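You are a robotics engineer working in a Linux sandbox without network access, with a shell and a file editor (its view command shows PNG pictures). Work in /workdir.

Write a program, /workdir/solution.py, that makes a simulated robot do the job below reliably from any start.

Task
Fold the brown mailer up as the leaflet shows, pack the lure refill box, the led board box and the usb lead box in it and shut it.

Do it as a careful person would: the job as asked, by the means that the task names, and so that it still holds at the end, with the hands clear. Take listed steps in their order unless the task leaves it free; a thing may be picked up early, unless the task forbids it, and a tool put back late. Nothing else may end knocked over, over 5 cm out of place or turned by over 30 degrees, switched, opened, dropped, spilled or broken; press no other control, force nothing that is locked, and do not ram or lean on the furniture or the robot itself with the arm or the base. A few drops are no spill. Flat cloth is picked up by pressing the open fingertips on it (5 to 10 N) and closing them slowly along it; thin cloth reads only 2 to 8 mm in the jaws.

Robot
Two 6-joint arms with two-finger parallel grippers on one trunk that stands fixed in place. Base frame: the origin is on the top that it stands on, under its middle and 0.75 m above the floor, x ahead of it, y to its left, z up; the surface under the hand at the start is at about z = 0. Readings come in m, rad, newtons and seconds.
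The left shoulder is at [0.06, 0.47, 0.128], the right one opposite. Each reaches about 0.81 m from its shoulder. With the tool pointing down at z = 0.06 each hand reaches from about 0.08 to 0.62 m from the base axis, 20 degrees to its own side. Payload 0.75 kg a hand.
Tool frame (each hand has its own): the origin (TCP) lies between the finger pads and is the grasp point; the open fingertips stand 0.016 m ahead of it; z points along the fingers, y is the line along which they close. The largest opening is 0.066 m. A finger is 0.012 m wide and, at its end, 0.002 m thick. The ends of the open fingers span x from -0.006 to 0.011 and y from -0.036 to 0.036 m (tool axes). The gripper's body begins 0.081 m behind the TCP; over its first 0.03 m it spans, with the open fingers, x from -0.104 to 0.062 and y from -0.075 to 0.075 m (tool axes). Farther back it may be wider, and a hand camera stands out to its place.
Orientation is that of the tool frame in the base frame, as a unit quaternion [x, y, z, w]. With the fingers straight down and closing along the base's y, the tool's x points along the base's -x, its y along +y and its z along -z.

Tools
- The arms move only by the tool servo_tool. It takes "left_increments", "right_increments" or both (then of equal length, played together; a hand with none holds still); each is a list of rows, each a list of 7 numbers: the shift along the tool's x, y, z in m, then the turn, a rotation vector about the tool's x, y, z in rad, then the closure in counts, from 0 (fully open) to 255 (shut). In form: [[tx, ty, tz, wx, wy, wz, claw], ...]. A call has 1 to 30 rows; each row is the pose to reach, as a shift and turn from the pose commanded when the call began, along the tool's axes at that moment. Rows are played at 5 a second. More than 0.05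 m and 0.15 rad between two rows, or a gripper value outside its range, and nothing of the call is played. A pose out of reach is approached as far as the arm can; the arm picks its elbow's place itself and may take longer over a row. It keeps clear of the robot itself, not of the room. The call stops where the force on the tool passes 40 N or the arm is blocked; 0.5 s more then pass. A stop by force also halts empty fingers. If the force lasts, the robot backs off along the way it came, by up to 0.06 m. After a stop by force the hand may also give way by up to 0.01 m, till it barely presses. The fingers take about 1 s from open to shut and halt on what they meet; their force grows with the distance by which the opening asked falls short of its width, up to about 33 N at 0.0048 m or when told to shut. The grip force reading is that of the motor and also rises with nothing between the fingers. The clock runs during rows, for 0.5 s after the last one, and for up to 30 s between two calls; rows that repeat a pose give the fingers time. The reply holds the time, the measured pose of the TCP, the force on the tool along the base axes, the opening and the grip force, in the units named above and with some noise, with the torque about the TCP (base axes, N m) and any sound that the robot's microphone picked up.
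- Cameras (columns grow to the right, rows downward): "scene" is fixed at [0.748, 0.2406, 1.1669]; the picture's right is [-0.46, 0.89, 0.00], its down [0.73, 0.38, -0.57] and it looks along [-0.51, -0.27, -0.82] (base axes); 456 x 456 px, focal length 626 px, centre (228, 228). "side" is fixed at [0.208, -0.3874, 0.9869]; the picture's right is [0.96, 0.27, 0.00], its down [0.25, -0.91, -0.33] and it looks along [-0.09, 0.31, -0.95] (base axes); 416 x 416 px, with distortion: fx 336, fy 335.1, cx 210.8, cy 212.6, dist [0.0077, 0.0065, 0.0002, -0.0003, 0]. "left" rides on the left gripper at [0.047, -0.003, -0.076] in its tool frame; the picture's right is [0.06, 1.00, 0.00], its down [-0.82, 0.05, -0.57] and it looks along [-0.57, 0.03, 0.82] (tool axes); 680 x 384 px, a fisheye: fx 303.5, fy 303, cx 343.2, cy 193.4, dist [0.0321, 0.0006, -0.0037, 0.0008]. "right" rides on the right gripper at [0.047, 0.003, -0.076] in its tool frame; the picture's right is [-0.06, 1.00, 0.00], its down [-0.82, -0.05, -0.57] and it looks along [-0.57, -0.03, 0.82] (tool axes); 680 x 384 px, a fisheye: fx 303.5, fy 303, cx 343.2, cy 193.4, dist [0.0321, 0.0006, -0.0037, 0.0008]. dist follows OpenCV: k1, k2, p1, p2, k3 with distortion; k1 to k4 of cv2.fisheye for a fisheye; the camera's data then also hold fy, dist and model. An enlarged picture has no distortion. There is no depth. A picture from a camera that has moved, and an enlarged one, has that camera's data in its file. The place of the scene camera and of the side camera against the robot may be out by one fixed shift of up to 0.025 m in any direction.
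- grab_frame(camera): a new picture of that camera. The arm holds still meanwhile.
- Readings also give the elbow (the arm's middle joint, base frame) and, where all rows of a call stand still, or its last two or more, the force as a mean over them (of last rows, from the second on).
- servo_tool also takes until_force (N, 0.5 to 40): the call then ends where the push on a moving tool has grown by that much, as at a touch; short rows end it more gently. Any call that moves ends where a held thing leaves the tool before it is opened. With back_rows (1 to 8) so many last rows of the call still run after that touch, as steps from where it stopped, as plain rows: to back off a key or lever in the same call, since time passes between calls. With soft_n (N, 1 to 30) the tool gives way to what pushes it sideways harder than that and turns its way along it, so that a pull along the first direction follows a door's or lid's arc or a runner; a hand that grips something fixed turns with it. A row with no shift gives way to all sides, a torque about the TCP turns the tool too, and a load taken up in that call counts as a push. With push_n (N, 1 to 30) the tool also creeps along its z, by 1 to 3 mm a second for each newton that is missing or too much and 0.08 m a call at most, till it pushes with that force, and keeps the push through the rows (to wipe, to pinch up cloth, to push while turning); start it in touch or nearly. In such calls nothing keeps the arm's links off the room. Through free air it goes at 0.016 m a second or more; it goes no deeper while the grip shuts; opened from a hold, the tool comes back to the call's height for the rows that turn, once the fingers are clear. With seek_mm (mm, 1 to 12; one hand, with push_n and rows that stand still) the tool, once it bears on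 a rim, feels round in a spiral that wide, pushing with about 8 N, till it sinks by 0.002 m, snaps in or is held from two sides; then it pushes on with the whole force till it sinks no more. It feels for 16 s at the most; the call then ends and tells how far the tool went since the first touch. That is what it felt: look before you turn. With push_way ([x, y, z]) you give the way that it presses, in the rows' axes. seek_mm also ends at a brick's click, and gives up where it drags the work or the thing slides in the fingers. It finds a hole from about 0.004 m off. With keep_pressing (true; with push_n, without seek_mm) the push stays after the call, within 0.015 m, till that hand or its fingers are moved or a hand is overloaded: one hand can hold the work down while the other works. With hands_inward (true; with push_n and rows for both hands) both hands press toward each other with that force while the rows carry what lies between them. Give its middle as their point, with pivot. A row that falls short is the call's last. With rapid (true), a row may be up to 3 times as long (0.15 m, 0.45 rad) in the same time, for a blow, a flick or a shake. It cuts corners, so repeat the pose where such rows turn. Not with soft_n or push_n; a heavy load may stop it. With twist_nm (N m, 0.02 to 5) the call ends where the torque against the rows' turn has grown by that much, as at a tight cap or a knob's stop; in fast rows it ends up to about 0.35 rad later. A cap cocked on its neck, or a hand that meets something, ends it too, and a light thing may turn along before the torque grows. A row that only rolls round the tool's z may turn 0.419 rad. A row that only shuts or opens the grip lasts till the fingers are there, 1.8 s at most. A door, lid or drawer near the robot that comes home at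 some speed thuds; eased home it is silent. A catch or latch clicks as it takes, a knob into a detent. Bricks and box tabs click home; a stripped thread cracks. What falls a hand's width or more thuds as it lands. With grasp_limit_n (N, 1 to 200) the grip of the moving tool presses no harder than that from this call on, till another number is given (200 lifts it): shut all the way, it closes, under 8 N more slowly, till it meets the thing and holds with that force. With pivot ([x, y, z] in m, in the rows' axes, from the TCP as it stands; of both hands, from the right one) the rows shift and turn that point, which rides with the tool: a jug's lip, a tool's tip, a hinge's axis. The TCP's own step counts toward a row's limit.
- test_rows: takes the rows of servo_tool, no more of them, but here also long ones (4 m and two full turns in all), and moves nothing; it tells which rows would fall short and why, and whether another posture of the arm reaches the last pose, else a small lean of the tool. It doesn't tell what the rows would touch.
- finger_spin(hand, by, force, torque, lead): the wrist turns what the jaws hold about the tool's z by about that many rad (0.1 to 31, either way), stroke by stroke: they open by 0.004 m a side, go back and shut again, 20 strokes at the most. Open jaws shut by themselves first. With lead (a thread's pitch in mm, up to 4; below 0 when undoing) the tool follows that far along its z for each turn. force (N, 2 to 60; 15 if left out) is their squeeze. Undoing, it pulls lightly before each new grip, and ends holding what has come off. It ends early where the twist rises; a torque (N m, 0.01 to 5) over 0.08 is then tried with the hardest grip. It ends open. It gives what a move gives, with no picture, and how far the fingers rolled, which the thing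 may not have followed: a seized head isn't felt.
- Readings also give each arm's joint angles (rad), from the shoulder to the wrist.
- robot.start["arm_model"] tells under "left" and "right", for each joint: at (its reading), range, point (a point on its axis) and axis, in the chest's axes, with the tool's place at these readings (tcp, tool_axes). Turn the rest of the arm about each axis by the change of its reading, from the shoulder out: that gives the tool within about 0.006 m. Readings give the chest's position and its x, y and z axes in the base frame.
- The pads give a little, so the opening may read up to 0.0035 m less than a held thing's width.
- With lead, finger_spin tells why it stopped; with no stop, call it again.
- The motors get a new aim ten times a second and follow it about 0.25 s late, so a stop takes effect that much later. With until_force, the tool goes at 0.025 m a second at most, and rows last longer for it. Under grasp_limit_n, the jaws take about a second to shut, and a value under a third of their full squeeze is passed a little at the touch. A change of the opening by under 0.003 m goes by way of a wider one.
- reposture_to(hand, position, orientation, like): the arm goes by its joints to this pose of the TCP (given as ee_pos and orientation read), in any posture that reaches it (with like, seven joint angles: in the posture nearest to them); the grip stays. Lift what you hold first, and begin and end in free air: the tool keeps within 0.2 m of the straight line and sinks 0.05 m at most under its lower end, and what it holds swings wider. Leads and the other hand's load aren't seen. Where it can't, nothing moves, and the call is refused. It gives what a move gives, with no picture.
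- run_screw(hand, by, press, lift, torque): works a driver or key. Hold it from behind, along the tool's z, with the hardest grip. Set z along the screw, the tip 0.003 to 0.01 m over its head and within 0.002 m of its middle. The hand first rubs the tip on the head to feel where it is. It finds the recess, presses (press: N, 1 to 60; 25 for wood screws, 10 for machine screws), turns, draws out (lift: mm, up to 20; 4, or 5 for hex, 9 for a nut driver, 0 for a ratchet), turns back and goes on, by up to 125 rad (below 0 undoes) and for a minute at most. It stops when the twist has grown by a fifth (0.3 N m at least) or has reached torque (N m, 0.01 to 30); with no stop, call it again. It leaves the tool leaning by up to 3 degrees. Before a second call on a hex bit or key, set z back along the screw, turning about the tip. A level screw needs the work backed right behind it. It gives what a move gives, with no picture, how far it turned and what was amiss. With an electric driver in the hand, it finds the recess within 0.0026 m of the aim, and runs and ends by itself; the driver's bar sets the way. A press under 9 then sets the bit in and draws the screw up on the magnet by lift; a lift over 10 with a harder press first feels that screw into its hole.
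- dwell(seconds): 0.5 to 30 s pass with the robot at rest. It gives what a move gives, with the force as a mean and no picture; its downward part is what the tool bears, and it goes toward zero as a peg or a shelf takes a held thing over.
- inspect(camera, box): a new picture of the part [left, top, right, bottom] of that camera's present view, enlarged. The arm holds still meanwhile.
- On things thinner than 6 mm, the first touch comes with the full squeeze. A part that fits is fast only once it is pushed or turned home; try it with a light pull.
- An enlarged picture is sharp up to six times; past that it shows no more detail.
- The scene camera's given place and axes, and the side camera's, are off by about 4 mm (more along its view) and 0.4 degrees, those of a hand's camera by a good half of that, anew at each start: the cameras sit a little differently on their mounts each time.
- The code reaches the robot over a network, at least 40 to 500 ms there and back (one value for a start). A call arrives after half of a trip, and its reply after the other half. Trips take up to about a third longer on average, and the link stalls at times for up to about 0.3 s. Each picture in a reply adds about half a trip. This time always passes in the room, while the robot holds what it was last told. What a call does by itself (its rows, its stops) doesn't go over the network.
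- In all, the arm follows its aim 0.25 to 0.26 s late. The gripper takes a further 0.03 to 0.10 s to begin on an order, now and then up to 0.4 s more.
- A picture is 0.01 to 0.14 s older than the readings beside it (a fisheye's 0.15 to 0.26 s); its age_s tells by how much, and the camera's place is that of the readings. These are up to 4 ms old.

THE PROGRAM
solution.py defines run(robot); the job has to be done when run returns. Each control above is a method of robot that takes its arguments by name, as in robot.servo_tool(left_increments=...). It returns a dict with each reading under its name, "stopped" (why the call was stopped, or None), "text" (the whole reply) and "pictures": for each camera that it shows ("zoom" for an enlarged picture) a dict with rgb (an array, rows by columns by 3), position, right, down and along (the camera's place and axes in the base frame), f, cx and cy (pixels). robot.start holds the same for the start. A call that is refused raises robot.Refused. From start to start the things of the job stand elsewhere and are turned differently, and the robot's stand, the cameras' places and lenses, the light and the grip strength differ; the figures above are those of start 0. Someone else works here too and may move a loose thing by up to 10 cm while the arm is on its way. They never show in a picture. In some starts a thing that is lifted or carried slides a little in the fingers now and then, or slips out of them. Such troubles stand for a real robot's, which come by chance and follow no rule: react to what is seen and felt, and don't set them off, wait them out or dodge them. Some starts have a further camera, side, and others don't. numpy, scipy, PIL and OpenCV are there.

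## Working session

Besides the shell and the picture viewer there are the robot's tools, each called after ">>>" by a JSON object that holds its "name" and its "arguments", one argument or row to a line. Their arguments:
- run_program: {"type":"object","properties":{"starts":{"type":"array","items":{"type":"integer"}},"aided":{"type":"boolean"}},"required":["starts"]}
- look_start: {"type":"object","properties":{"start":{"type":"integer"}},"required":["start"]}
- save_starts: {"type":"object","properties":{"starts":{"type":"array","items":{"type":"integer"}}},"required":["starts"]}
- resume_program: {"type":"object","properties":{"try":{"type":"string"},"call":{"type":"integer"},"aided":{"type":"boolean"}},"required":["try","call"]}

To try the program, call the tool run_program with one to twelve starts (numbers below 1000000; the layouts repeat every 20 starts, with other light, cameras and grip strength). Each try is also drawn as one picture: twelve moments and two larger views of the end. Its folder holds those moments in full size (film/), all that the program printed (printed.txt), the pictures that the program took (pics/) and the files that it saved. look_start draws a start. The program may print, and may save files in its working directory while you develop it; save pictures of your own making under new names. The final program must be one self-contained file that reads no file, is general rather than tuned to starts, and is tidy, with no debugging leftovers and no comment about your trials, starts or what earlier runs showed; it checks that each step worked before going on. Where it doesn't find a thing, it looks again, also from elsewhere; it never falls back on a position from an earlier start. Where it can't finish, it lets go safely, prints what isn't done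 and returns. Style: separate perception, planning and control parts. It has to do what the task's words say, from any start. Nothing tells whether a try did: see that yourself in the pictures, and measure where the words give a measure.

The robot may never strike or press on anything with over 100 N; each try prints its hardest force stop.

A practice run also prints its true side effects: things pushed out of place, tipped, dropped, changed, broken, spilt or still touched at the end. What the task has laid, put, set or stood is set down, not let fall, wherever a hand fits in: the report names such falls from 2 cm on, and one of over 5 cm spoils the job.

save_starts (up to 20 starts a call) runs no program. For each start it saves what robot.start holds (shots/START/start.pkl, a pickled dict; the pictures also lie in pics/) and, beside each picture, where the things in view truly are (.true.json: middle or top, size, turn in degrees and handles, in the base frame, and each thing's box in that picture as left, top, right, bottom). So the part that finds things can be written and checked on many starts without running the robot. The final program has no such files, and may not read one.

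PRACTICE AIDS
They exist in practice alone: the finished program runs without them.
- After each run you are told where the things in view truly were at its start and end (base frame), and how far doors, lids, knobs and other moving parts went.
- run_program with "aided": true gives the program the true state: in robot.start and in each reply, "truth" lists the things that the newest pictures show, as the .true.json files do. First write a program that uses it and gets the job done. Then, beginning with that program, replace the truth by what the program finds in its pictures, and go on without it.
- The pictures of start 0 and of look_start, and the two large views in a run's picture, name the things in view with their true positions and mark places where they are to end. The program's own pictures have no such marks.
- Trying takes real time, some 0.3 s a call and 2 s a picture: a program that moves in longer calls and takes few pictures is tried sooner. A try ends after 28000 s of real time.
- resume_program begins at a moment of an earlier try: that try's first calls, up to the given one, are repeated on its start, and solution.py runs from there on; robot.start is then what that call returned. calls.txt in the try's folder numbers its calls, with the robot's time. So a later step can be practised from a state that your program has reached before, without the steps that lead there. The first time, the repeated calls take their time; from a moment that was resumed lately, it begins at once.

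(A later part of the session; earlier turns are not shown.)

```bash
cd /workdir; W=190 ./lg 049 8 | grep -v "glance sh" | cut -c1-190
```

```text
== cal call 2 t=4 cpu=1 |  | [206, -16, 2] -109 t0
 plan ('lift', 'front') 0.11 R:alo=62,asi=0,fli=1 1s
[8] grip r tip [-60.1 -84.7   0.4] err [ 3.6 -8.8 -1. ] F [-13.  -9.  27.] op 60.2
[9] raise r tip [-58.  -81.2   1.1] err [ 5.6 -5.5 -1.6] F [-9. -8. 16.] op 59.4
[11] fold r tip [-57.8 -57.2  18.4] err [  5.6   7.5 -10.7] F [10. -4. 22.] op 45.2
==  call 14 t=38 cpu=2 |  | [225, -22, 2] -109 t0
 plan ('lift', 'front') 0.19 R:alo=62,asi=0,fli=1 0s
[19] grip r tip [-59.6 -80.3   0.2] err [ 4.  -4.7 -1.8] F [-11.  -7.  27.] op 60.2
[20] raise r tip [-58.5 -79.    1.6] err [ 5.  -3.5 -1.6] F [-7. -5. 16.] op 59.8
[22] fold r tip [-57.8 -62.8  25.1] err [ 5.6  1.5 -4.3] F [13. -6. 26.] op 58.6
== FW=20 call 25 t=71 cpu=3 | FW=21 | [243, -28, 2] -109 t0
 plan ('lift', 'front') 0.0 R:alo=-62,asi=0,fli=1 0s
[30] grip r tip [ 61.9 -79.4   1.7] err [ 1.6  4.9 -1.3] F [-6. -0. 10.] op 46.5
[31] fold r tip [ 65.7 -69.6  19.8] err [ 5.3  3.7 -6.7] F [ 8. -5. 20.] op 43.0
== FW=45 call 34 t=87 cpu=3 | FW=46 | [243, -29, 2] -109 t0
 plan ('lift', 'front') 0.0 R:alo=-30,asi=0,fli=1 0s
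[39] grip r tip [ 32.1 -68.9   2. ] err [ 3.8  5.9 -1. ] F [-6. -1.  9.] op 25.3
[40] fold r tip [ 32.  -55.3   3.1] err [ 3.6  0.5 -1.7] F [ 8. -7. 22.] op 1.7
== FW=65 call 43 t=106 cpu=4 | FW=66 | [247, -30, 2] -110 t0
 plan ('overfold', 'front') 0.0 R:alo=-45,asi=0,fli=1 0s
[47] set+grip r tip [ 46.9 -57.2   1.5] err [ 3.5  0.2 -1.5] F [-4. -5. 19.] op 64.6
[48] fold r tip [ 47.1 -35.8   8.7] err [ 3.6 -4.1  1.6] F [ 9. -9. 22.] op 16.0
== FW=85 call 52 t=136 cpu=4 | FW=84 | [253, -31, 2] -110 t0
 plan ('lift', 'back') 0.89 R:azi=45,lea=52,rol=315,fol=0,ris=0 L:alo=-60,asi=12,fli=-1 0s
[58] set+grip l tip [ 60.2 -59.   41.8] err [-1.4  1.7 -2.8] F [ 3.  1. -0.] op 2.1
[59] rock l tip [ 47.9 -59.4  98.9] err [-2.9  1.4 -7.5] F [ 6.  4. -0.] op 2.1
[61] down l tip [ 61.4 -66.4  42. ] err [-0.1 -5.5 -2.6] F [-7. -6. -0.] op 2.1
[62] shift l tip [ 63.4 -35.4   4.1] err [ 1.8 -6.8 -0.5] F [12.  5. 24.] op 66.3
[63] fold r tip [ 96.8  44.9 136.9] err [  4.6 -24.    1.7] F [-4.  5.  0.] op 0.2
== FW=86 BW=42 call 69 t=183 cpu=7 | BW=42 FW=84 | [243, -15, 2] -108 t0
 plan ('overfold', 'back') 1.49 R:azi=45,lea=58,rol=135,fol=0,ris=0 L:x=-158,y=0,azi=180,lea=40,rol=180 1s
[75] set+grip l tip [-157.7    0.1    7.3] err [-0.9 -0.  -0.5] F [ 6.  3. 27.] op 60.2
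[78] fold r tip [57.9  8.5 40.7] err [ 4.  -3.9  7.2] F [ 6.  7. 27.] op 0.2
== FW=75 BW=92 RBE=-29 call 84 t=226 cpu=10 | BW=93 FW=84? LBE=-29 RBE=-27 | [242, -13, 2] -108 t0
 slide L:alo=40,asi=0,fli=1 [ 239.7  -19.7 -108. ] -> [239.7   0.3 122. ] 14
  [87] NO sh0.52 mv [0.2 2.8 0.3] BAD LBE=0/-29
[92] set+grip l tip [-41.4 -68.2  42.8] err [ 0.4 -0.6 -0.2] F [-3. -2. -0.] op 1.7
 plan ('fold', ('back ear', -1)) 2.28 R:azi=165,lea=51,rol=135,fol=0.45,ris=20 L:x=125,y=-20,azi=270,lea=16,rol=0 6s
[102] set+grip l tip [127.3 -21.5   2.7] err [ 2.3  0.2 -1.4] F [-2.  3. 29.] op 51.7
[105] fold r tip [-54.5  43.9  23.2] err [-4.4 -0.4 -5.9] F [ 2. -7. -1.] op 0.2
== FW=76 BW=79 LBE=89 RBE=-27 call 110 t=286 cpu=17 | BW=79? FW=74? LBE=88 RBE=-27 | [243, 6, 2] 122 t0
 plan ('fold', ('front ear', -1)) 1.56 R:asi=75,swi=0,fli=-1 L:x=125,y=-20,azi=240,lea=0,rol=180 1s
[116] set+grip l tip [127.8 -19.3   2.6] err [ 1.9 -0.8 -0.4] F [-1. -2. 29.] op 51.2
[118] fold r tip [-55.9 -61.1  29.1] err [-1.6 -1.4 -3. ] F [-3.  8. -0.] op 10.9
== FW=73 BW=81 LFE=93 LBE=88 RBE=-27 call 123 t=316 cpu=19 | BW=79? FW=73? LBE=88 LFE=92 RBE=-27 | [242, 6, 2] 122 t0
 slide R:alo=40,asi=30,fli=-1 [241.5  -0.7 122.2] -> [281.5  -0.7  42.2] 9
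  [126] NO sh0.68 mv [-0.7 -3.7 -0.2] BAD FW=77/73
[131] set+grip r tip [-38.7 -71.8  43.2] err [-0.1 -2.6 -0.2] F [ 0. -1. -1.] op 2.3
 plan ('fold', ('back ear', 1)) 1.27 L:azi=30,lea=58,rol=180,fol=0.45,ris=20 R:x=-150,y=-20,azi=120,lea=0,rol=0 5s
[141] set+grip r tip [-153.6  -20.3    1.6] err [-2.7 -1.6 -1.4] F [ 3.  4. 28.] op 51.7
[143] fold l tip [51.1 49.7 27.6] err [ 0.4  0.3 -3.5] F [-1. -8. -1.] op 0.1
== FW=73 BW=75 LFE=92 LBE=86 RBE=89 call 148 t=370 cpu=25 | BW=75? FW=72? LBE=87 LFE=92 RBE=92 | [280, 3, 2] 44 t0
 plan ('fold', ('front ear', 1)) 1.5 R:asi=105,swi=0,fli=-1 L:x=-150,y=-20,azi=90,lea=16,rol=180 0s
  no travel ['left', 'right'] ((25,),)
[156] set+grip l tip [-148.   -19.9    4.6] err [ 2.1  1.7 -0.5] F [ -4. -10.  23.] op 51.9
[158] fold r tip [ 57.9 -60.8  28.9] err [ 0.5 -0.1 -3.1] F [ 7.  1. -1.] op 11.3
== FW=71 BW=75 LFE=92 LBE=87 RFE=94 RBE=92 call 163 t=410 cpu=29 | BW=75? FW=71 LBE=87 LFE=92 RBE=91 RFE=94 | [278, 5, 2] 45 t0
 plan ('right', 'back') 1.48 R:azi=195,lea=38,rol=135,fol=0,ris=0 L:x=120,y=-20,azi=330,lea=16,rol=0 1s
  no travel ['left', 'right'] ((25,),)
[171] set+grip l tip [121.3 -18.9   2.3] err [-0.2  1.8 -1.9] F [-1. -2. 26.] op 0.0
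[173] fold r tip [-95.   57.8 138.9] err [-1.1  2.1  0.3] F [3. 5. 1.] op 0.0
== FW=74 BW=93 LFE=93 LBE=89 RFE=93 RBE=92 call 178 t=446 cpu=35 | BW=92 FW=71 LBE=87? LFE=92? RBE=91 RFE=94 | [278, 5, 2] 45 t0
 slide R:alo=40,asi=30,fli=-1 [277.   -1.1  44.2] -> [317.   38.9 104.2] 7
  [181] NO sh0.67 mv [-0.3 -0.4 -0. ]
[186] set+grip r tip [-39.7 -70.2  41.9] err [-1.2 -1.2 -1.6] F [-0.  1. -1.] op 2.3
 plan ('roll', ('inner', -1)) 0.86 R:alo=-24,asi=0,fli=-1 L:alo=-60,asi=-12,fli=-1 4s
[196] set+grip l tip [ 61.7 -67.8  39.3] err [ 0.   1.2 -3. ] F [-2. -2. -0.] op 1.7
[197] rock l tip [ 70.4 -68.1  63.9] err [ 3.   0.8 -5.4] F [-5. -3. -1.] op 1.7
[199] down l tip [ 67.6 -56.6  41.5] err [ 5.7 -0.3 -2.6] F [-3. -4.  6.] op 1.7
[200] raise r tip [-110.4  -25.4   75.3] err [-2.3  0.3 -1.4] F [-2.  5.  2.] op 55.0
[201] fold r tip [-78.6 -26.9  50.7] err [-0.8 -1.1  1.8] F [-4.  4.  2.] op 40.4
[204] finish r tip [-80.5 -23.9  19.2] err [1.7 1.9 0.8] F [-4.  4.  1.] op 36.9
    snap 205 | BW=90 FW=86 LBE=90 LFE=90 LIW=50 LOW=90 LWT=98 RBE=91 RFE=94 | [317, 44, 2] 104 t0
[206] clamp r tip [-89.1 -26.9  19.7] err [ 0.6 -1.1  4.2] F [ 5. -4.  2.] op 8.2
   HEARD 208 {'heard': 'click, click'}
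   TEXT 208 ['heard: click, click']
[208] latch r tip [-91.4 -26.4  18.5] err [-1.6 -0.5  3. ] F [ 6. -8.  5.] op 8.5
== FW=88 BW=90 LFE=90 LBE=90 LOW=90 LWT=56 LIW=121 RFE=94 RBE=91 call 213 t=518 cpu=40 | BW=90 FW=85 LBE=90 LFE=90 LIW=100 LOW=90 LWT=80 RBE=91? RFE=93 | [318, 47, 2] 104 t0
 plan ('roll', ('inner', 1)) 1.85 L:alo=0,asi=20,fli=1 R:alo=60,asi=12,fli=1 0s
[219] set+grip r tip [-62.1 -56.2  42.7] err [-0.4  1.8 -1.5] F [-4.  6. -0.] op 2.0
[220] rock r tip [-70.2 -58.2  50.4] err [-1.3 -0.2 -2.5] F [ 4. -7. -1.] op 2.0
[222] down r tip [-66.4 -57.4  42.4] err [-4.5 -0.8 -1.7] F [ 4. -6.  5.] op 2.0
[223] raise l tip [112.4  -2.7  71.6] err [ 2.8 -1.1 -5.1] F [4. 1. 1.] op 54.5
[224] fold l tip [78.8 -2.6 48.4] err [ 1.6 -1.  -1.3] F [4. 1. 3.] op 41.0
[227] finish l tip [79.7 -1.  18.5] err [ 1.4  0.6 -0.9] F [3. 2. 2.] op 36.3
    snap 228 | BW=90 FW=89 LBE=90? LFE=90 LIW=99 LOW=90 LWT=80 RBE=91 RFE=93 RIW=50 ROW=90 RWT=99 | [315, 46, 2] 104 t0
[229] clamp l tip [87.5  0.5 18.2] err [-2.2  2.   3.3] F [-4. -1.  4.] op 8.3
   HEARD 231 {'heard': 'click, click'}
   TEXT 231 ['heard: click, click']
[231] latch l tip [88.2 -1.1 17.5] err [-1.5  0.5  2.6] F [-7. -2.  7.] op 8.4
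  [236] NO sh0.84 mv [-2.5 -0.2  0.3] BAD LWT=56/80 RWT=105/80 RIW=81/99 RFE~13 RWT~26 RIW~27
  [246] seen sh0.85 mv [-2.9  0.9  0.6] BAD LWT=51/80 RWT=46/80 RIW=113/99 RFE~13 RWT~17 RIW~16
== FW=92 BW=90 LFE=90 LBE=90 LOW=91 LWT=51 LIW=124 RFE=90 RBE=90 ROW=89 RWT=46 RIW=113 call 246 t=590 cpu=46 | BW=90 FW=89 LBE=90? LFE=90? LIW=99? LOW=90? LWT=80 RBE=90 RFE=90 RIW=99 ROW=90 
 plan ('roll', ('inner', 1)) 1.92 L:alo=0,asi=20,fli=1 R:alo=60,asi=12,fli=1 0s
[252] set+grip r tip [-63.5 -53.9  41.2] err [-1.7  0.9 -2.9] F [ 3. -4. -0.] op 2.1
[253] rock r tip [-71.7 -54.8  48.4] err [-2.7 -0.2 -4.4] F [ 4. -7. -1.] op 1.9
[255] down r tip [-64.7 -54.7  38.9] err [-2.9  1.6 -5.2] F [-2.  5.  5.] op 1.9
[256] raise l tip [112.5  -1.7  72.4] err [ 3.  -0.1 -4.3] F [3. 2. 1.] op 55.4
[257] fold l tip [81.3 -1.4 46.5] err [ 3.9  0.1 -3.1] F [4. 2. 1.] op 40.8
   TEXT 259 ["right hand out of reach, approached as far as the arm can: row 9 (row 9: the arm can't take that pose from this posture; short by 0.022 m and 0.017 rad)"]
  no travel ['right'] ()
   anchor 262 right [-0.08  0.38 -0.27]
   TEXT 264 ['right hand out of reach, approached as far as the arm can: row 2 (row 2: joint 5 at its end (1 is at the shoulder); short by 0.015 m and 0.122 rad)']
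  no travel ['right'] ()
   anchor 267 right [ 1.93 -0.94 -0.42]
   TEXT 268 ['right hand out of reach, approached as far as the arm can: row 1 (row 1: joint 5 at its end (1 is at the shoulder); short by 0.01 m and 0.052 rad)']
  no travel ['right'] ()
FAILED Trouble('an arm finds no way out')
  locate lure refill box [ 131.5 -327.3  175.6] 12.0 calls 2 true [133.0, -322.0, 20.0, -94, 'age', 0]
 slide R:alo=40,asi=0,fli=-1 [314.4  28.5 104.2] -> [254.4   8.5  74.2] 4
   anchor 274 right [-1.22  1.46 -1.29]
   TEXT 275 ['right hand out of reach, approached as far as the arm can: row 1 (row 1: joint 5 at its end (1 is at the shoulder); short by 0.013 m and 0.07 rad)']
  no travel ['right'] ((25,),)
   anchor 277 right [ 0.22  1.59 -0.49]
   TEXT 278 ['right hand out of reach, approached as far as the arm can: row 2 (row 2: joint 5 at its end (1 is at the shoulder); short by 0.03 m and 0.244 rad)']
  no travel ['right'] ()
   anchor 281 right [ 2.24  0.48 -0.79]
   TEXT 282 ['right hand out of reach, approached as far as the arm can: row 1 (row 1: joint 5 at its end (1 is at the shoulder); short by 0.01 m and 0.052 rad)']
  no travel ['right'] ()
   anchor 285 right [ 2.82  0.38 -0.98]
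   TEXT 286 ['right hand out of reach, approached as far as the arm can: row 1 (row 1: joint 5 at its end (1 is at the shoulder); short by 0.019 m and 0.087 rad)']
  no travel ['right'] ()
FAILED Trouble('an arm finds no way out')
== lure refill box call 288 t=673 cpu=52 | BW=90? FW=89? LBE=90? LFE=90? LIW=99? LOW=90? LWT=80? RBE=90? RFE=90? RIW=99? ROW=90? RWT=80? | [315, 37, 2] 103 t0
  locate led board box [ 218.5 -328.3  179. ] 12.0 calls 2 true [221.0, -323.0, 20.0, -91, 'age', 0]
 slide R:alo=40,asi=0,fli=1 [314.4  28.5 104.2] -> [234.4 -11.5  94.2] 5
   anchor 291 right [ 2.3   0.41 -1.3 ]
   TEXT 292 ['right hand out of reach, approached as far as the arm can: row 1 (row 1: joint 5 at its end (1 is at the shoulder); short by 0.041 m and 0.052 rad)']
  no travel ['right'] ((25,),)
   anchor 294 right [-0.87  1.56 -1.68]
   TEXT 295 ['right hand out of reach, approached as far as the arm can: row 2 (row 2: joint 1, 5 at its end (1 is at the shoulder); short by 0.034 m and 0.262 rad)']
  no travel ['right'] ()
   anchor 298 right [-0.64  0.31  0.47]
   TEXT 299 ['right hand out of reach, approached as far as the arm can: row 1 (row 1: joint 5 at its end (1 is at the shoulder); short by 0.005 m and 0.105 rad)']
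  no travel ['right'] ()
   anchor 302 right [-1.36  1.   -0.43]
   TEXT 303 ['right hand out of reach, approached as far as the arm can: row 1 (row 1: joint 1, 5 at its end (1 is at the shoulder); short by 0.006 m and 0.105 rad)']
  no travel ['right'] ()
FAILED Trouble('an arm finds no way out')
== led board box call 305 t=700 cpu=55 | BW=90? FW=89? LBE=90? LFE=90? LIW=99? LOW=90? LWT=80? RBE=90? RFE=90? RIW=99? ROW=90? RWT=80? | [315, 37, 2] 103 t0
  locate usb lead box [ 306.1 -328.8 -177. ] 12.0 calls 2 true [309.0, -324.0, 21.0, -87, 'age', 0]
 slide R:alo=40,asi=0,fli=1 [314.4  28.5 104.2] -> [314.4 -51.5  84.2] 5
   anchor 308 right [ 0.93  0.02 -1.49]
   TEXT 309 ['right hand out of reach, approached as far as the arm can: row 1 (row 1: joint 1, 5 at its end (1 is at the shoulder); short by 0.042 m and 0.052 rad)']
  no travel ['right'] ((25,),)
   anchor 311 right [-3.    0.48 -1.41]
   TEXT 312 ['right hand out of reach, approached as far as the arm can: row 1 (row 1: joint 1, 5 at its end (1 is at the shoulder); short by 0.004 m and 0.07 rad)']
  no travel ['right'] ()
   anchor 315 right [ 0.87 -0.64 -1.63]
   TEXT 316 ['right hand out of reach, approached as far as the arm can: row 1 (row 1: joint 1, 5 at its end (1 is at the shoulder); short by 0.019 m and 0.105 rad)']
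  no travel ['right'] ()
   anchor 319 right [ 2.07 -0.   -3.59]
   TEXT 320 ['right hand out of reach, approached as far as the arm can: row 1 (row 1: joint 1, 5 at its end (1 is at the shoulder); short by 0.017 m and 0.087 rad)']
  no travel ['right'] ()
FAILED Trouble('an arm finds no way out')
== usb lead box call 322 t=726 cpu=59 | BW=90? FW=89? LBE=90? LFE=90? LIW=99? LOW=90? LWT=80? RBE=90? RFE=90? RIW=99? ROW=90? RWT=80? | [315, 37, 2] 103 t0
 plan ('fold', ('wing', -1)) 1.43 R:asi=30,swi=0,fli=1 L:alo=-60,asi=0,fli=1 0s
   anchor 324 right [-5.2   0.71 -2.3 ]
   TEXT 325 ['right hand out of reach, approached as far as the arm can: row 1 (row 1: joint 1, 5 at its end (1 is at the shoulder); short by 0.004 m and 0.052 rad)']
  no travel ['left', 'right'] ((25,),)
   anchor 328 right [-1.46  0.93 -0.88]
   TEXT 329 ['right hand out of reach, approached as far as the arm can: row 1 (row 1: joint 1, 5 at its end (1 is at the shoulder); short by 0.007 m and 0.105 rad)']
  no travel ['left', 'right'] ()
   anchor 334 right [-5.02  0.64 -1.28]
   TEXT 335 ['right hand out of reach, approached as far as the arm can: row 1 (row 1: joint 1, 5 at its end (1 is at the shoulder); short by 0.006 m and 0.087 rad)']
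  no travel ['left', 'right'] ()
   anchor 340 right [-0.78  0.18 -3.11]
   TEXT 341 ['right hand out of reach, approached as far as the arm can: row 1 (row 1: joint 1, 5 at its end (1 is at the shoulder); short by 0.018 m and 0.087 rad)']
  no travel ['left', 'right'] ()
FAILED Trouble('an arm finds no way out')
   anchor 346 right [ 2.56 -3.24  0.05]
  [350] seen sh0.85 mv [ 1.8  0.6 -1.8]
    snap 351 | BW=90? FW=89? LBE=90? LFE=90? LIW=99? LOW=90? LWT=80? RBE=90? RFE=90? RIW=99? ROW=90? RWT=80? | [315, 37, 2] 103 t0
    snap 353 | BW=90? FW=89? LBE=90? LFE=90? LIW=99? LOW=90? LWT=80? RBE=90? RFE=90? RIW=99? ROW=90? RWT=80? | [315, 37, 2] 103 t0
== END FW=93 BW=90 LFE=90 LBE=90 LOW=91 LWT=53 LIW=118 RFE=90 RBE=90 ROW=88 RWT=47 RIW=113 call 353 t=786 cpu=61 | BW=90? FW=89? LBE=90? LFE=90? LIW=99? LOW=90? LWT=80? RBE=90? RFE=90? RIW=9
```

```bash
cd /workdir; W=190 ./lg 049 4 | grep -v "glance sh" | cut -c1-190 | grep -v "^\[.*\(grip\|raise\|rock\|down\|shift\) "; echo; echo -----; W=190 ./lg 049 22 | grep -v "glance sh" | cut -c1-190| grep -v "^\[.*\(grip\|raise\|rock\|down\|shift\) "
```

```text
== cal call 2 t=4 cpu=1 |  | [269, -150, 2] 112 t0
 plan ('lift', 'front') 0.34 R:alo=-62,asi=0,fli=-1 1s
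[11] fold r tip [ 57.4 -53.7  19.4] err [-6.4 11.2 -9.9] F [-4.  1. 23.] op 44.9
==  call 14 t=37 cpu=2 |  | [249, -159, 2] 113 t0
 plan ('lift', 'front') 0.36 R:alo=-62,asi=0,fli=-1 0s
[22] fold r tip [ 57.6 -53.7  19.7] err [-6.2 10.8 -9.9] F [-3. -3. 23.] op 44.7
==  call 25 t=70 cpu=3 |  | [231, -170, 2] 112 t0
 plan ('lift', 'front') 0.33 R:alo=-62,asi=0,fli=-1 0s
[33] fold r tip [ 58.9 -55.   19.6] err [-4.9  9.9 -9.7] F [-2. -1. 20.] op 44.8
==  call 36 t=102 cpu=3 |  | [213, -181, 2] 112 t0
 plan ('lift', 'front') 0.4 R:alo=-30,asi=-16,fli=-1 0s
[44] fold r tip [ 29.4 -53.5  19.9] err [ -2.5  10.9 -11.2] F [-1. -1. 25.] op 44.1
==  call 47 t=133 cpu=4 |  | [195, -189, 2] 113 t0
 plan ('lift', 'front') 0.4 R:alo=-30,asi=-16,fli=-1 0s
[55] fold r tip [ 30.4 -55.4  19.6] err [ -1.5   9.8 -11. ] F [ 2. -2. 21.] op 44.8
==  call 58 t=165 cpu=5 |  | [176, -199, 2] 113 t0
 plan ('lift', 'front') 0.88 R:alo=30,asi=-32,fli=-1 0s
[66] fold r tip [-28.5 -56.2  20.1] err [ -0.3   9.1 -11.9] F [ 1. -1. 22.] op 44.2
==  call 69 t=195 cpu=5 |  | [158, -203, 2] 113 t0
 plan ('lift', 'front') 0.91 R:alo=30,asi=-32,fli=-1 0s
[77] fold r tip [-27.2 -57.3  19.6] err [  1.1   8.4 -12.2] F [ 4. -2. 14.] op 45.4
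==  call 80 t=227 cpu=6 |  | [144, -209, 2] 112 t0
 plan ('lift', 'front') 1.0 R:alo=30,asi=-32,fli=-1 0s
   TEXT 84 ['stopped in row 10 (right hand): the force on the tool passed its limit at 43 N (the readings are from after the stop); the commanded pose is now the measured one']
[84] set STOPPED r tip [-28.4 -75.7   2.4] err [0. 0. 0.] F [ 1. -1.  5.] op 60.2
==  call 87 t=237 cpu=6 |  | [130, -214, 2] 111 t0
 plan ('lift', 'front') 1.01 R:alo=30,asi=-32,fli=-1 0s
   anchor 88 right [-0.39 -3.95 -6.9 ]
   TEXT 93 ['stopped in row 1 (right hand): the force on the tool passed its limit at 40 N (the readings are from after the stop); the commanded pose is now the measured one']
==  call 96 t=249 cpu=7 |  | [120, -219, 2] 111 t0
 plan ('lift', 'front') 0.83 R:alo=-62,asi=0,fli=-1 0s
   anchor 97 right [ -0.64  -4.17 -10.15]
[105] fold r tip [ 61.2 -62.4  26.7] err [-2.5  2.5 -3.4] F [-5.  1. 29.] op 58.4
== FW=22 call 108 t=281 cpu=8 | FW=22 | [108, -225, 2] 111 t0
 plan ('lift', 'front') 1.13 R:alo=30,asi=-32,fli=-1 0s
   TEXT 112 ['stopped in row 4 (right hand): the force on the tool passed its limit at 43 N (the readings are from after the stop); the commanded pose is now the measured one']
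[112] set STOPPED r tip [-28.  -87.9   2.5] err [0. 0. 0.] F [2. 0. 4.] op 66.1
== FW=22 call 115 t=291 cpu=8 | FW=22 | [108, -225, 2] 111 t0
 plan ('lift', 'front') 0.94 R:alo=-62,asi=0,fli=-1 0s
   anchor 116 right [-0.51 -3.63 -6.09]
[122] fold r tip [ 63.1 -70.5  27.2] err [-0.8  2.2  0.6] F [-9.  4. 32.] op 47.6
== FW=36 call 125 t=308 cpu=9 | FW=38 | [105, -225, 2] 111 t0
 plan ('lift', 'front') 1.37 R:alo=-30,asi=0,fli=-1 0s
   TEXT 130 ['stopped in row 5 (right hand): the held thing left the tool; the commanded pose is now the measured one']
[131] fold r tip [ 29.4 -56.2   3.5] err [-2.3 -0.2 -1.5] F [-4. -7. 23.] op 2.3
== FW=66 call 134 t=327 cpu=9 | FW=67 | [103, -223, 2] 111 t0
 plan ('overfold', 'front') 0.9 R:alo=-45,asi=0,fli=-1 0s
[139] fold r tip [ 44.  -33.    7.9] err [-2.7 -1.8  0.5] F [ 2. -8. 19.] op 16.7
== FW=82 call 143 t=357 cpu=10 | FW=82 | [94, -223, 2] 112 t0
 plan ('overfold', 'front') 0.99 R:alo=-45,asi=0,fli=-1 0s
[148] fold r tip [ 44.4 -25.6  11.2] err [-2.4 -4.7  2.9] F [ -1. -10.  24.] op 19.7
== FW=89 RFE=-11 call 152 t=385 cpu=11 | FW=88 LFE=-11 RFE=-11 | [88, -224, 2] 113 t0
 slide R:alo=40,asi=0,fli=1 [  90.3 -224.7  112.7] -> [270.3 -44.7 172.7] 10
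  [154] NO sh0.64 mv [1.5 1.2 0.1] BAD FW=83/88 LFE=0/-11 FW~90
 plan ('lift', 'back') 0.87 R:azi=135,lea=52,rol=315,fol=0,ris=0 L:alo=60,asi=0,fli=-1 6s
   anchor 164 left [0. 0. 0.]
   TEXT 165 ['left hand out of reach, approached as far as the arm can: row 6 (row 6: the arm would meet the other arm; short by 0.027 m and 0.105 rad)']
   TEXT 166 ['left hand out of reach, approached as far as the arm can: row 1 (row 1: the arm would meet the other arm; short by 0.006 m and 0.0 rad)']
  no travel ['left', 'right'] ((25,),)
   anchor 167 left [-0.23 -1.44 -5.53]
[180] fold r tip [-84.9  53.9 143. ] err [  4.8 -19.8   7.7] F [4. 5. 0.] op 0.4
== FW=89 BW=43 LFE=-12 RFE=-11 call 186 t=465 cpu=20 | BW=42 FW=88 LFE=-11 RFE=-11 | [265, -31, 2] 170 t0
 slide R:alo=40,asi=0,fli=1 [266.8 -31.2 169.8] -> [ 286.8 -171.2  -60.2] 14
 plan ('overfold', 'back') 1.56 L:azi=120,lea=68,rol=270,fol=0.25,ris=0 R:x=158,y=0,azi=0,lea=40,rol=180 4s
[204] fold l tip [-57.5   4.1  40.4] err [-3.8 -7.9  8.3] F [-4.  7. 21.] op 0.0
== FW=74 BW=92 LFE=-12 LBE=-27 RFE=-10 call 210 t=532 cpu=27 | BW=92 FW=88? LBE=-27 LFE=-11? RBE=-27 RFE=-11 | [289, -176, 2] -61 t0
  locate lure refill box [356.2 205.2 126.9] 12.0 calls 2 true [355.0, 206.0, 20.0, 37, 'age', 0]
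 slide R:alo=-40,asi=0,fli=1 [ 291.3 -175.6  -60.6] -> [211.3 -15.6 -60.6] 9
  [215] NO sh0.61 mv [1.8 0.9 0.2] BAD RBE=0/-27 FW~90
 plan ('pack', 'lure refill box') 0.0 L:asi=20,fli=1 4s
  [231] fetch L:asi=20,fli=1 [355.9 206.3 127.1] op 44.8 true [379.0, 226.0, 95.0, 37, 'age', 0]
  no travel ['left'] ((25,),)
FAILED        ~~~~~~~~~~~^^^^^^
    sight = measure([self.shoot(source, self.card) for source in sources], self.mailer, self.seen)
TypeError: can't multiply sequence by non-int of type 'numpy.bool'

== lure refill box call 234 t=586 cpu=34 | BW=90 FW=74 LBE=-27 LFE=-11 RBE=-27 RFE=-11 | [208, -11, 2] -61 t0
FAILED cate(parcel, near)
TypeError: can't multiply sequence by non-int of type 'numpy.bool'

== led board box call 235 t=586 cpu=35 | BW=90 FW=74 LBE=-27 LFE=-11 RBE=-27 RFE=-11 | [208, -11, 2] -61 t0
FAILED cate(parcel, near)
TypeError: can't multiply sequence by non-int of type 'numpy.bool'

== usb lead box call 236 t=586 cpu=35 | BW=90 FW=74 LBE=-27 LFE=-11 RBE=-27 RFE=-11 | [208, -11, 2] -61 t0
 slide R:alo=-40,asi=0,fli=1 [210.7 -11.4 -60.5] -> [ 230.7 -111.4 -110.5] 6
FAILED        ~~~~~~~~~~~^^^^^^
    sight = measure([self.shoot(source, self.card) for source in sources], self.mailer, self.seen)
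TypeError: can't multiply sequence by non-int of type 'numpy.bool'

  [241] seen sh0.82 mv [ 0.  0. -0.]
TypeError: can't multiply sequence by non-int of type 'numpy.bool'


-----
  find the mailer's blank 2 1.8 [ 232.7    0.8 -129.7] 0s
  find the board 4 1.06 [ 365.2 -347.4   83.7] 1s
  find the leaflet 4 1.21 [647.   60.8 -81.5] 1s
  calibrated True [ 232.7    5.  -129.9] [7, 7, 1, 1]
  find the board 4 1.48 [ 353.1 -330.    85. ] 1s
  find the leaflet 4 1.32 [636.5  81.  -82.5] 1s
== cal call 42 t=78 cpu=17 |  | [231, 8, 2] -130 t0
 plan ('lift', 'front') 0.01 R:alo=-30,asi=0,fli=1 1s
 plan ('lift', 'front') 0.61 R:alo=62,asi=-16,fli=1 0s
  [46] NO sh0.64 mv [-10.1   5.    0.4] BAD LFE=7/-0 LIW=-5/0
 plan ('lift', 'front') 0.58 R:alo=30,asi=-16,fli=1 0s
[57] fold r tip [-22.4 -59.4  22.7] err [ 8.9  5.4 -8.7] F [ 7.  3. 25.] op 44.8
== FW=4 call 60 t=114 cpu=21 | FW=4 | [241, -2, 2] -129 t0
 plan ('lift', 'front') 0.0 R:alo=-30,asi=0,fli=1 0s
[68] fold r tip [ 34.4 -63.9  27.1] err [ 6.   0.7 -2.7] F [ 4. -4. 28.] op 58.1
== FW=23 LFE=3 call 71 t=138 cpu=21 | FW=23 | [251, -12, 2] -128 t0
 plan ('lift', 'front') 0.0 R:alo=-30,asi=0,fli=1 0s
[77] fold r tip [ 31.  -69.2  24.8] err [ 2.6  3.2 -1.3] F [ 2. -1. 23.] op 50.6
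== FW=36 call 80 t=152 cpu=22 | FW=37 | [252, -14, 2] -127 t0
 plan ('lift', 'front') 0.0 R:alo=-30,asi=0,fli=1 0s
[86] fold r tip [ 31.6 -56.9   3.6] err [ 3.3 -0.9 -1.3] F [-3. -6. 22.] op 2.1
== FW=64 call 89 t=168 cpu=22 | FW=66 | [256, -17, 2] -127 t0
 plan ('overfold', 'front') 0.0 R:alo=-45,asi=0,fli=1 0s
[94] fold r tip [ 45.7 -37.5  10.1] err [ 2.5 -5.1  2.9] F [-4. -7. 21.] op 15.2
== FW=85 call 98 t=195 cpu=23 | FW=85 | [261, -19, 2] -127 t0
 slide L:alo=40,asi=0,fli=1 [ 265.4  -18.5 -127.3] -> [265.4  81.5 172.7] 8
  [101] NO sh0.54 mv [4.2 2.6 0.8]
 plan ('lift', 'back') 0.87 R:azi=135,lea=52,rol=45,fol=0,ris=0 L:alo=30,asi=0,fli=1 4s
  [114] NO sh0.61 mv [-3.1  1.9  0.4]
[125] fold r tip [-83.8  54.5 143.1] err [  7.6 -15.    7.7] F [ 4.  7. -0.] op 0.0
== FW=85 BW=37 call 131 t=251 cpu=28 | BW=37 FW=85 | [255, 94, 2] 171 t0
 slide L:alo=40,asi=0,fli=-1 [256.1  89.2 170.3] -> [276.1  69.2 -59.7] 14
  [134] NO sh0.70 mv [ 2.  -4.7 -0.6]
 plan ('overfold', 'back') 1.45 L:azi=120,lea=68,rol=225,fol=0.25,ris=0 R:x=158,y=0,azi=0,lea=40,rol=180 5s
  [147] NO sh0.60 mv [2.2 3.6 1. ]
   TEXT 156 ['stopped in row 14 (left hand): the force on the tool passed its limit at 49 N (the readings are from after the stop); the commanded pose is now the measured one']
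[156] fold STOPPED l tip [-57.9   6.7  46.6] err [0. 0. 0.] F [-15.   9.  37.] op 0.1
  [161] NO sh0.16 mv [  5.2 -14.6   3.5] BAD BW=62/78 FW~90 BW~90 LFE~90 LBE~90 LLW~90 LOW~90 LIW~90 RBE~90 RLW~90 RIW~90
   anchor 162 left [-1.8   1.76 -8.54]
   anchor 164 right [ -1.85  -0.77 -11.62]
  [168] seen sh0.83 mv [ -0.7 -45.4  15.4] BW~0 L~90
== FW=84 BW=67 LLW=3 RLW=3 call 168 t=308 cpu=42 | BW=67 FW=84? | [238, 57, 2] -44 t0
 slide R:alo=40,asi=0,fli=1 [235.4  52.3 -44.4] -> [275.4  52.3 -64.4] 3
 plan ('overfold', 'back') 1.26 L:azi=135,lea=48,rol=45,fol=0,ris=0 R:x=158,y=0,azi=0,lea=40,rol=0 5s
  [180] NO sh0.64 mv [ 3.1  4.5 -1.1] BAD BW=71/64 FW~90
[188] fold l tip [-57.6   9.3  32.1] err [-1.2 -0.1  4. ] F [-10.   7.  26.] op 0.0
== FW=73 BW=92 RBE=-31 call 194 t=367 cpu=51 | BW=93 FW=81? LBE=-28 RBE=-28 | [275, 58, 2] -65 t0
  locate lure refill box [ 450.7 -343.4  171.5] 12.0 calls 8 true [451.0, -340.0, 20.0, 81, 'age', 0]
 plan ('pack', 'lure refill box') 0.0 R:asi=20,fli=1 0s
  [208] fetch R:asi=20,fli=1 [ 457.6 -353.1  171.6] op 44.6 true [461.0, -312.0, 92.0, 82, 'age', 0]
FAILED        ~~~~~~~~~~~^^^^^^
    sight = measure([self.shoot(source, self.card) for source in sources], self.mailer, self.seen)
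TypeError: can't multiply sequence by non-int of type 'numpy.bool'

== lure refill box call 210 t=396 cpu=53 | BW=93 FW=75 LBE=-28 RBE=-28 | [275, 58, 2] -65 t0
FAILED cate(parcel, near)
TypeError: can't multiply sequence by non-int of type 'numpy.bool'

== led board box call 211 t=396 cpu=53 | BW=93 FW=75 LBE=-28 RBE=-28 | [275, 58, 2] -65 t0
FAILED cate(parcel, near)
TypeError: can't multiply sequence by non-int of type 'numpy.bool'

== usb lead box call 212 t=396 cpu=53 | BW=93 FW=75 LBE=-28 RBE=-28 | [275, 58, 2] -65 t0
 plan ('fold', ('wing', 1)) 0.21 R:asi=30,swi=0,fli=-1 L:alo=60,asi=0,fli=-1 0s
  no travel ['left', 'right'] ((25,),)
FAILED        ~~~~~~~~~~~^^^^^^
    sight = measure([self.shoot(source, self.card) for source in sources], self.mailer, self.seen)
TypeError: can't multiply sequence by non-int of type 'numpy.bool'

  [219] seen sh0.84 mv [ 0.  0. -0.] BAD LBE=0/-28
TypeError: can't multiply sequence by non-int of type 'numpy.bool'
```

```bash
cd /workdir; ls runs/049_start8 | grep -v "^o[0-9]" | head -20; sed -n 257,266p runs/049_start8/calls.txt | cut -c1-300; cat src/c_robot.py | sed -n 1,110p; grep -n "^\[.*\(grip\|raise\)" runs/049_start4/out.txt | head -22
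```

```text
calls.txt
f205.png
f228.png
f351.png
f353.png
film
film.png
out.txt
pics
printed.txt
solution.py
st
257 617.5 s servo_tool
258 620.4 s servo_tool
259 624.9 s servo_tool
260 628.8 s servo_tool
261 630.2 s servo_tool
262 631.5 s reposture_to
263 636.2 s servo_tool
264 637.5 s servo_tool
265 638.7 s servo_tool
266 639.9 s servo_tool


# ======================================================================================
# The robot: kinematics and shape
# ======================================================================================

SHOULDERS = {"left": vec(60, 470, 128), "right": vec(60, -470, 128)}
OTHER = {"left": "right", "right": "left"}
UPPER_ARM, FOREARM, HAND, CROOK = 305.9, 300.0, 199.7, 0.1974
JOINT_LOW = vec(-2.2, -1.3, 0.38, -2.75, 0.22, -2.85)
JOINT_HIGH = vec(2.2, 1.17, 2.85, 2.75, 2.1, 2.85)
OPEN, TIP, TIP_X = 66.0, 16.0, 1.7
CAMERA_AT, CAMERA_LOOKS = vec(47, 0, -76), vec(-0.57, 0, 0.82)


def spin(axis, angles):
    """A stack of rotations about the y (1) or z (2) axis."""
    i, j = (axis + 1) % 3, (axis + 2) % 3
    R = np.zeros(np.shape(angles) + (3, 3))
    R[..., axis, axis] = 1
    R[..., i, i] = R[..., j, j] = np.cos(angles)
    R[..., j, i] = np.sin(angles)
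    R[..., i, j] = -R[..., j, i]
    return R


def stack_poses(R, p):
    T = np.zeros(np.broadcast_shapes(R.shape[:-2], p.shape[:-1]) + (4, 4))
    T[..., :3, :3], T[..., :3, 3], T[..., 3, 3] = R, p, 1
    return T


def links(q):
    """Tool pose, elbow, wrist and joint axes in the shoulder's frame, for any stack of joint angles."""
    q = np.moveaxis(np.asarray(q), -1, 0)
    waist = spin(2, q[0])
    elbow = UPPER_ARM * (waist @ spin(1, q[1] + CROOK))[..., 2]
    fore = waist @ spin(1, q[1] + q[2])
    wrist = elbow + FOREARM * fore[..., 2]
    rolled = fore @ spin(2, q[3])
    R = rolled @ spin(1, q[4]) @ spin(2, q[5])
    hinges = [waist[..., 2], waist[..., 1], waist[..., 1], fore[..., 2], rolled[..., 1], R[..., 2]]
    return stack_poses(R, wrist + HAND * R[..., 2]), elbow, wrist, hinges


def solve_joints(T):
    """Joint angles for tool poses in the shoulder's frame; too far a pose gives a straight elbow."""
    w = T[..., :3, 3] - HAND * T[..., :3, 2]
    out = np.hypot(w[..., 0], w[..., 1])
    bend = np.arccos(np.clip((out ** 2 + w[..., 2] ** 2 - UPPER_ARM ** 2 - FOREARM ** 2)
                             / (2 * UPPER_ARM * FOREARM), -1, 1))
    lean = np.arctan2(out, w[..., 2]) - np.arctan2(FOREARM * np.sin(bend), UPPER_ARM + FOREARM * np.cos(bend))
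    waist = np.arctan2(w[..., 1], w[..., 0])
    Q = np.swapaxes(spin(2, waist) @ spin(1, lean + bend), -1, -2) @ T[..., :3, :3]
    return np.stack([waist, lean - CROOK, bend + CROOK, np.arctan2(Q[..., 1, 2], Q[..., 0, 2]),
                     np.arccos(np.clip(Q[..., 2, 2], -1, 1)), np.arctan2(Q[..., 2, 1], -Q[..., 2, 0])], -1)


def joint_room(q):
    """How far the joint that is nearest to the end of its working range is from it."""
    return np.minimum(q - JOINT_LOW, JOINT_HIGH - q).min(-1)


class Chain:
    """One arm as it truly is: errors of the joints' zeros, of its base and of its camera's mount."""

    SPREAD = vec(.02, .015, .015, .08, .04, .05, 5, 5, 3, .007, .007, .002, 2.5, 2.5, 2.5, .005, .005, .005)

    def __init__(self, side, errors=np.zeros(18)):
        self.side, self.errors = side, errors
        self.zeros = errors[:6]
        self.nominal = pose(p=SHOULDERS[side])
        self.base = nudged(self.nominal, errors[6:12])

    def tool(self, q):
        return self.base @ links(q)[0]

    def joints(self, T):
        return solve_joints(inverse(self.base) @ T)

    def camera(self, read_q, read_pose):
        """The true pose of the hand's camera, from the joints and camera pose as they were read."""
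        mount = inverse(self.nominal @ links(read_q)[0]) @ read_pose
        return self.tool(read_q + self.zeros) @ nudged(mount, self.errors[12:])

    def spheres(self, q):
        """Centres of the balls that cover upper arm and forearm; their radii are ARM_RADII."""
        _, elbow, wrist, _ = links(q)
        shares = np.linspace(0.2, 1, 7)[:, None]
        elbow, wrist = elbow[..., None, :], wrist[..., None, :]
        return apply(self.base, np.concatenate([shares * elbow, elbow + shares * (wrist - elbow)], -2))


ARM_RADII = vec(55, 50, 45, 45, 55, 65, 65, 50, 45, 45, 45, 45, 45, 45)


class Frustum:
    """A convex piece of the hand between two rectangles (x from, x to, y from, y to, depth behind the tips)."""

    def __init__(self, near, far):
        ends = [[(x, y, TIP - s) for x, y in ((x0, y0), (x1, y0), (x1, y1), (x0, y1))] for x0, x1, y0, y1, s in (near, far)]
        a, b = np.array(ends, float)
        self.corners = np.vstack([a, b])
        flanks = np.cross(b - a, np.roll(a, -1, 0) - a)
        self.normals = np.vstack([unit(flanks), Z, -Z])
        self.offsets = np.sum(self.normals * np.vstack([a, a[0], b[0]]), 1)
        rims = np.vstack([a, (a + np.roll(a, -1, 0)) / 2]), np.vstack([b, (b + np.roll(b, -1, 0)) / 2])
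        self.skin = np.vstack([rims[0] + share * (rims[1] - rims[0]) for share in (0, 0.5, 1)])


4:[8] grip r tip [ 60.2 -75.5   1.3] err [-3.5  0.4 -0.2] F [ 4. -9. 29.] op 60.0
5:[9] raise r tip [ 59.1 -74.4   1.7] err [-4.4  1.3 -1. ] F [  5. -10.  13.] op 60.0
11:[19] grip r tip [ 60.3 -75.2   1.2] err [-3.4  0.6 -0.8] F [ 3. -8. 30.] op 59.8
12:[20] raise r tip [ 59.  -73.3   2.4] err [-4.6  2.4 -0.8] F [ 6. -9. 13.] op 59.8
18:[30] grip r tip [ 61.2 -74.6   0.7] err [-2.4  1.3 -0.7] F [ 4. -8. 28.] op 58.7
19:[31] raise r tip [ 60.1 -73.    1.7] err [-3.5  2.7 -1. ] F [ 6. -8. 10.] op 58.5
25:[41] grip r tip [ 30.  -74.4   1.9] err [-1.9  1.3 -1.7] F [ 2. -8. 36.] op 59.2
26:[42] raise r tip [ 30.  -74.5   3.1] err [-1.8  1.3 -1.7] F [  2. -10.  15.] op 59.2
32:[52] grip r tip [ 32.4 -75.2   1.3] err [ 0.6  0.6 -1.2] F [-0. -3. 30.] op 58.9
33:[53] raise r tip [ 32.3 -74.9   2.1] err [ 0.4  0.8 -1.7] F [ 6. -9. 12.] op 59.0
39:[63] grip r tip [-28.8 -75.6   1.8] err [-0.5  0.1 -2.3] F [-1. -5. 39.] op 59.1
40:[64] raise r tip [-28.6 -75.7   3.1] err [-0.5  0.  -2.1] F [-2. -6. 16.] op 59.0
46:[74] grip r tip [-29.5 -75.    1.8] err [-1.2  0.8 -1.8] F [ 1. -4. 35.] op 59.6
47:[75] raise r tip [-29.  -75.    2.3] err [-0.8  0.6 -2.4] F [-1. -6. 14.] op 59.2
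61:[93] grip STOPPED r tip [-30.  -79.9   2.1] err [0. 0. 0.] F [-3. -7. 38.] op 65.9
67:[102] grip r tip [ 63.1 -78.9   1.3] err [-0.7 -2.9 -0.7] F [ 1. -6. 32.] op 60.2
68:[103] raise r tip [ 62.3 -77.6   2.5] err [-1.5 -1.7 -0.7] F [ 5. -6. 11.] op 60.2
81:[121] grip r tip [ 62.6 -84.    2.5] err [-1.2 -0.3 -0.5] F [ 4. -5.  8.] op 55.1
88:[130] grip r tip [ 29.6 -74.9   2.1] err [0. 0. 0.] F [ 0. -3.  2.] op 34.9
94:[138] set+grip r tip [ 44.8 -55.4   2. ] err [-1.9  1.2 -1. ] F [ 1. -3. 20.] op 65.4
100:[147] set+grip r tip [ 45.4 -43.5   1.9] err [-1.3  1.5 -1.1] F [ 3. -2. 25.] op 64.5
107:[159] set+grip r tip [-40.5 -57.4  44.8] err [ 1.2 -0.1  0.3] F [-3.  3. -0.] op 2.6
```

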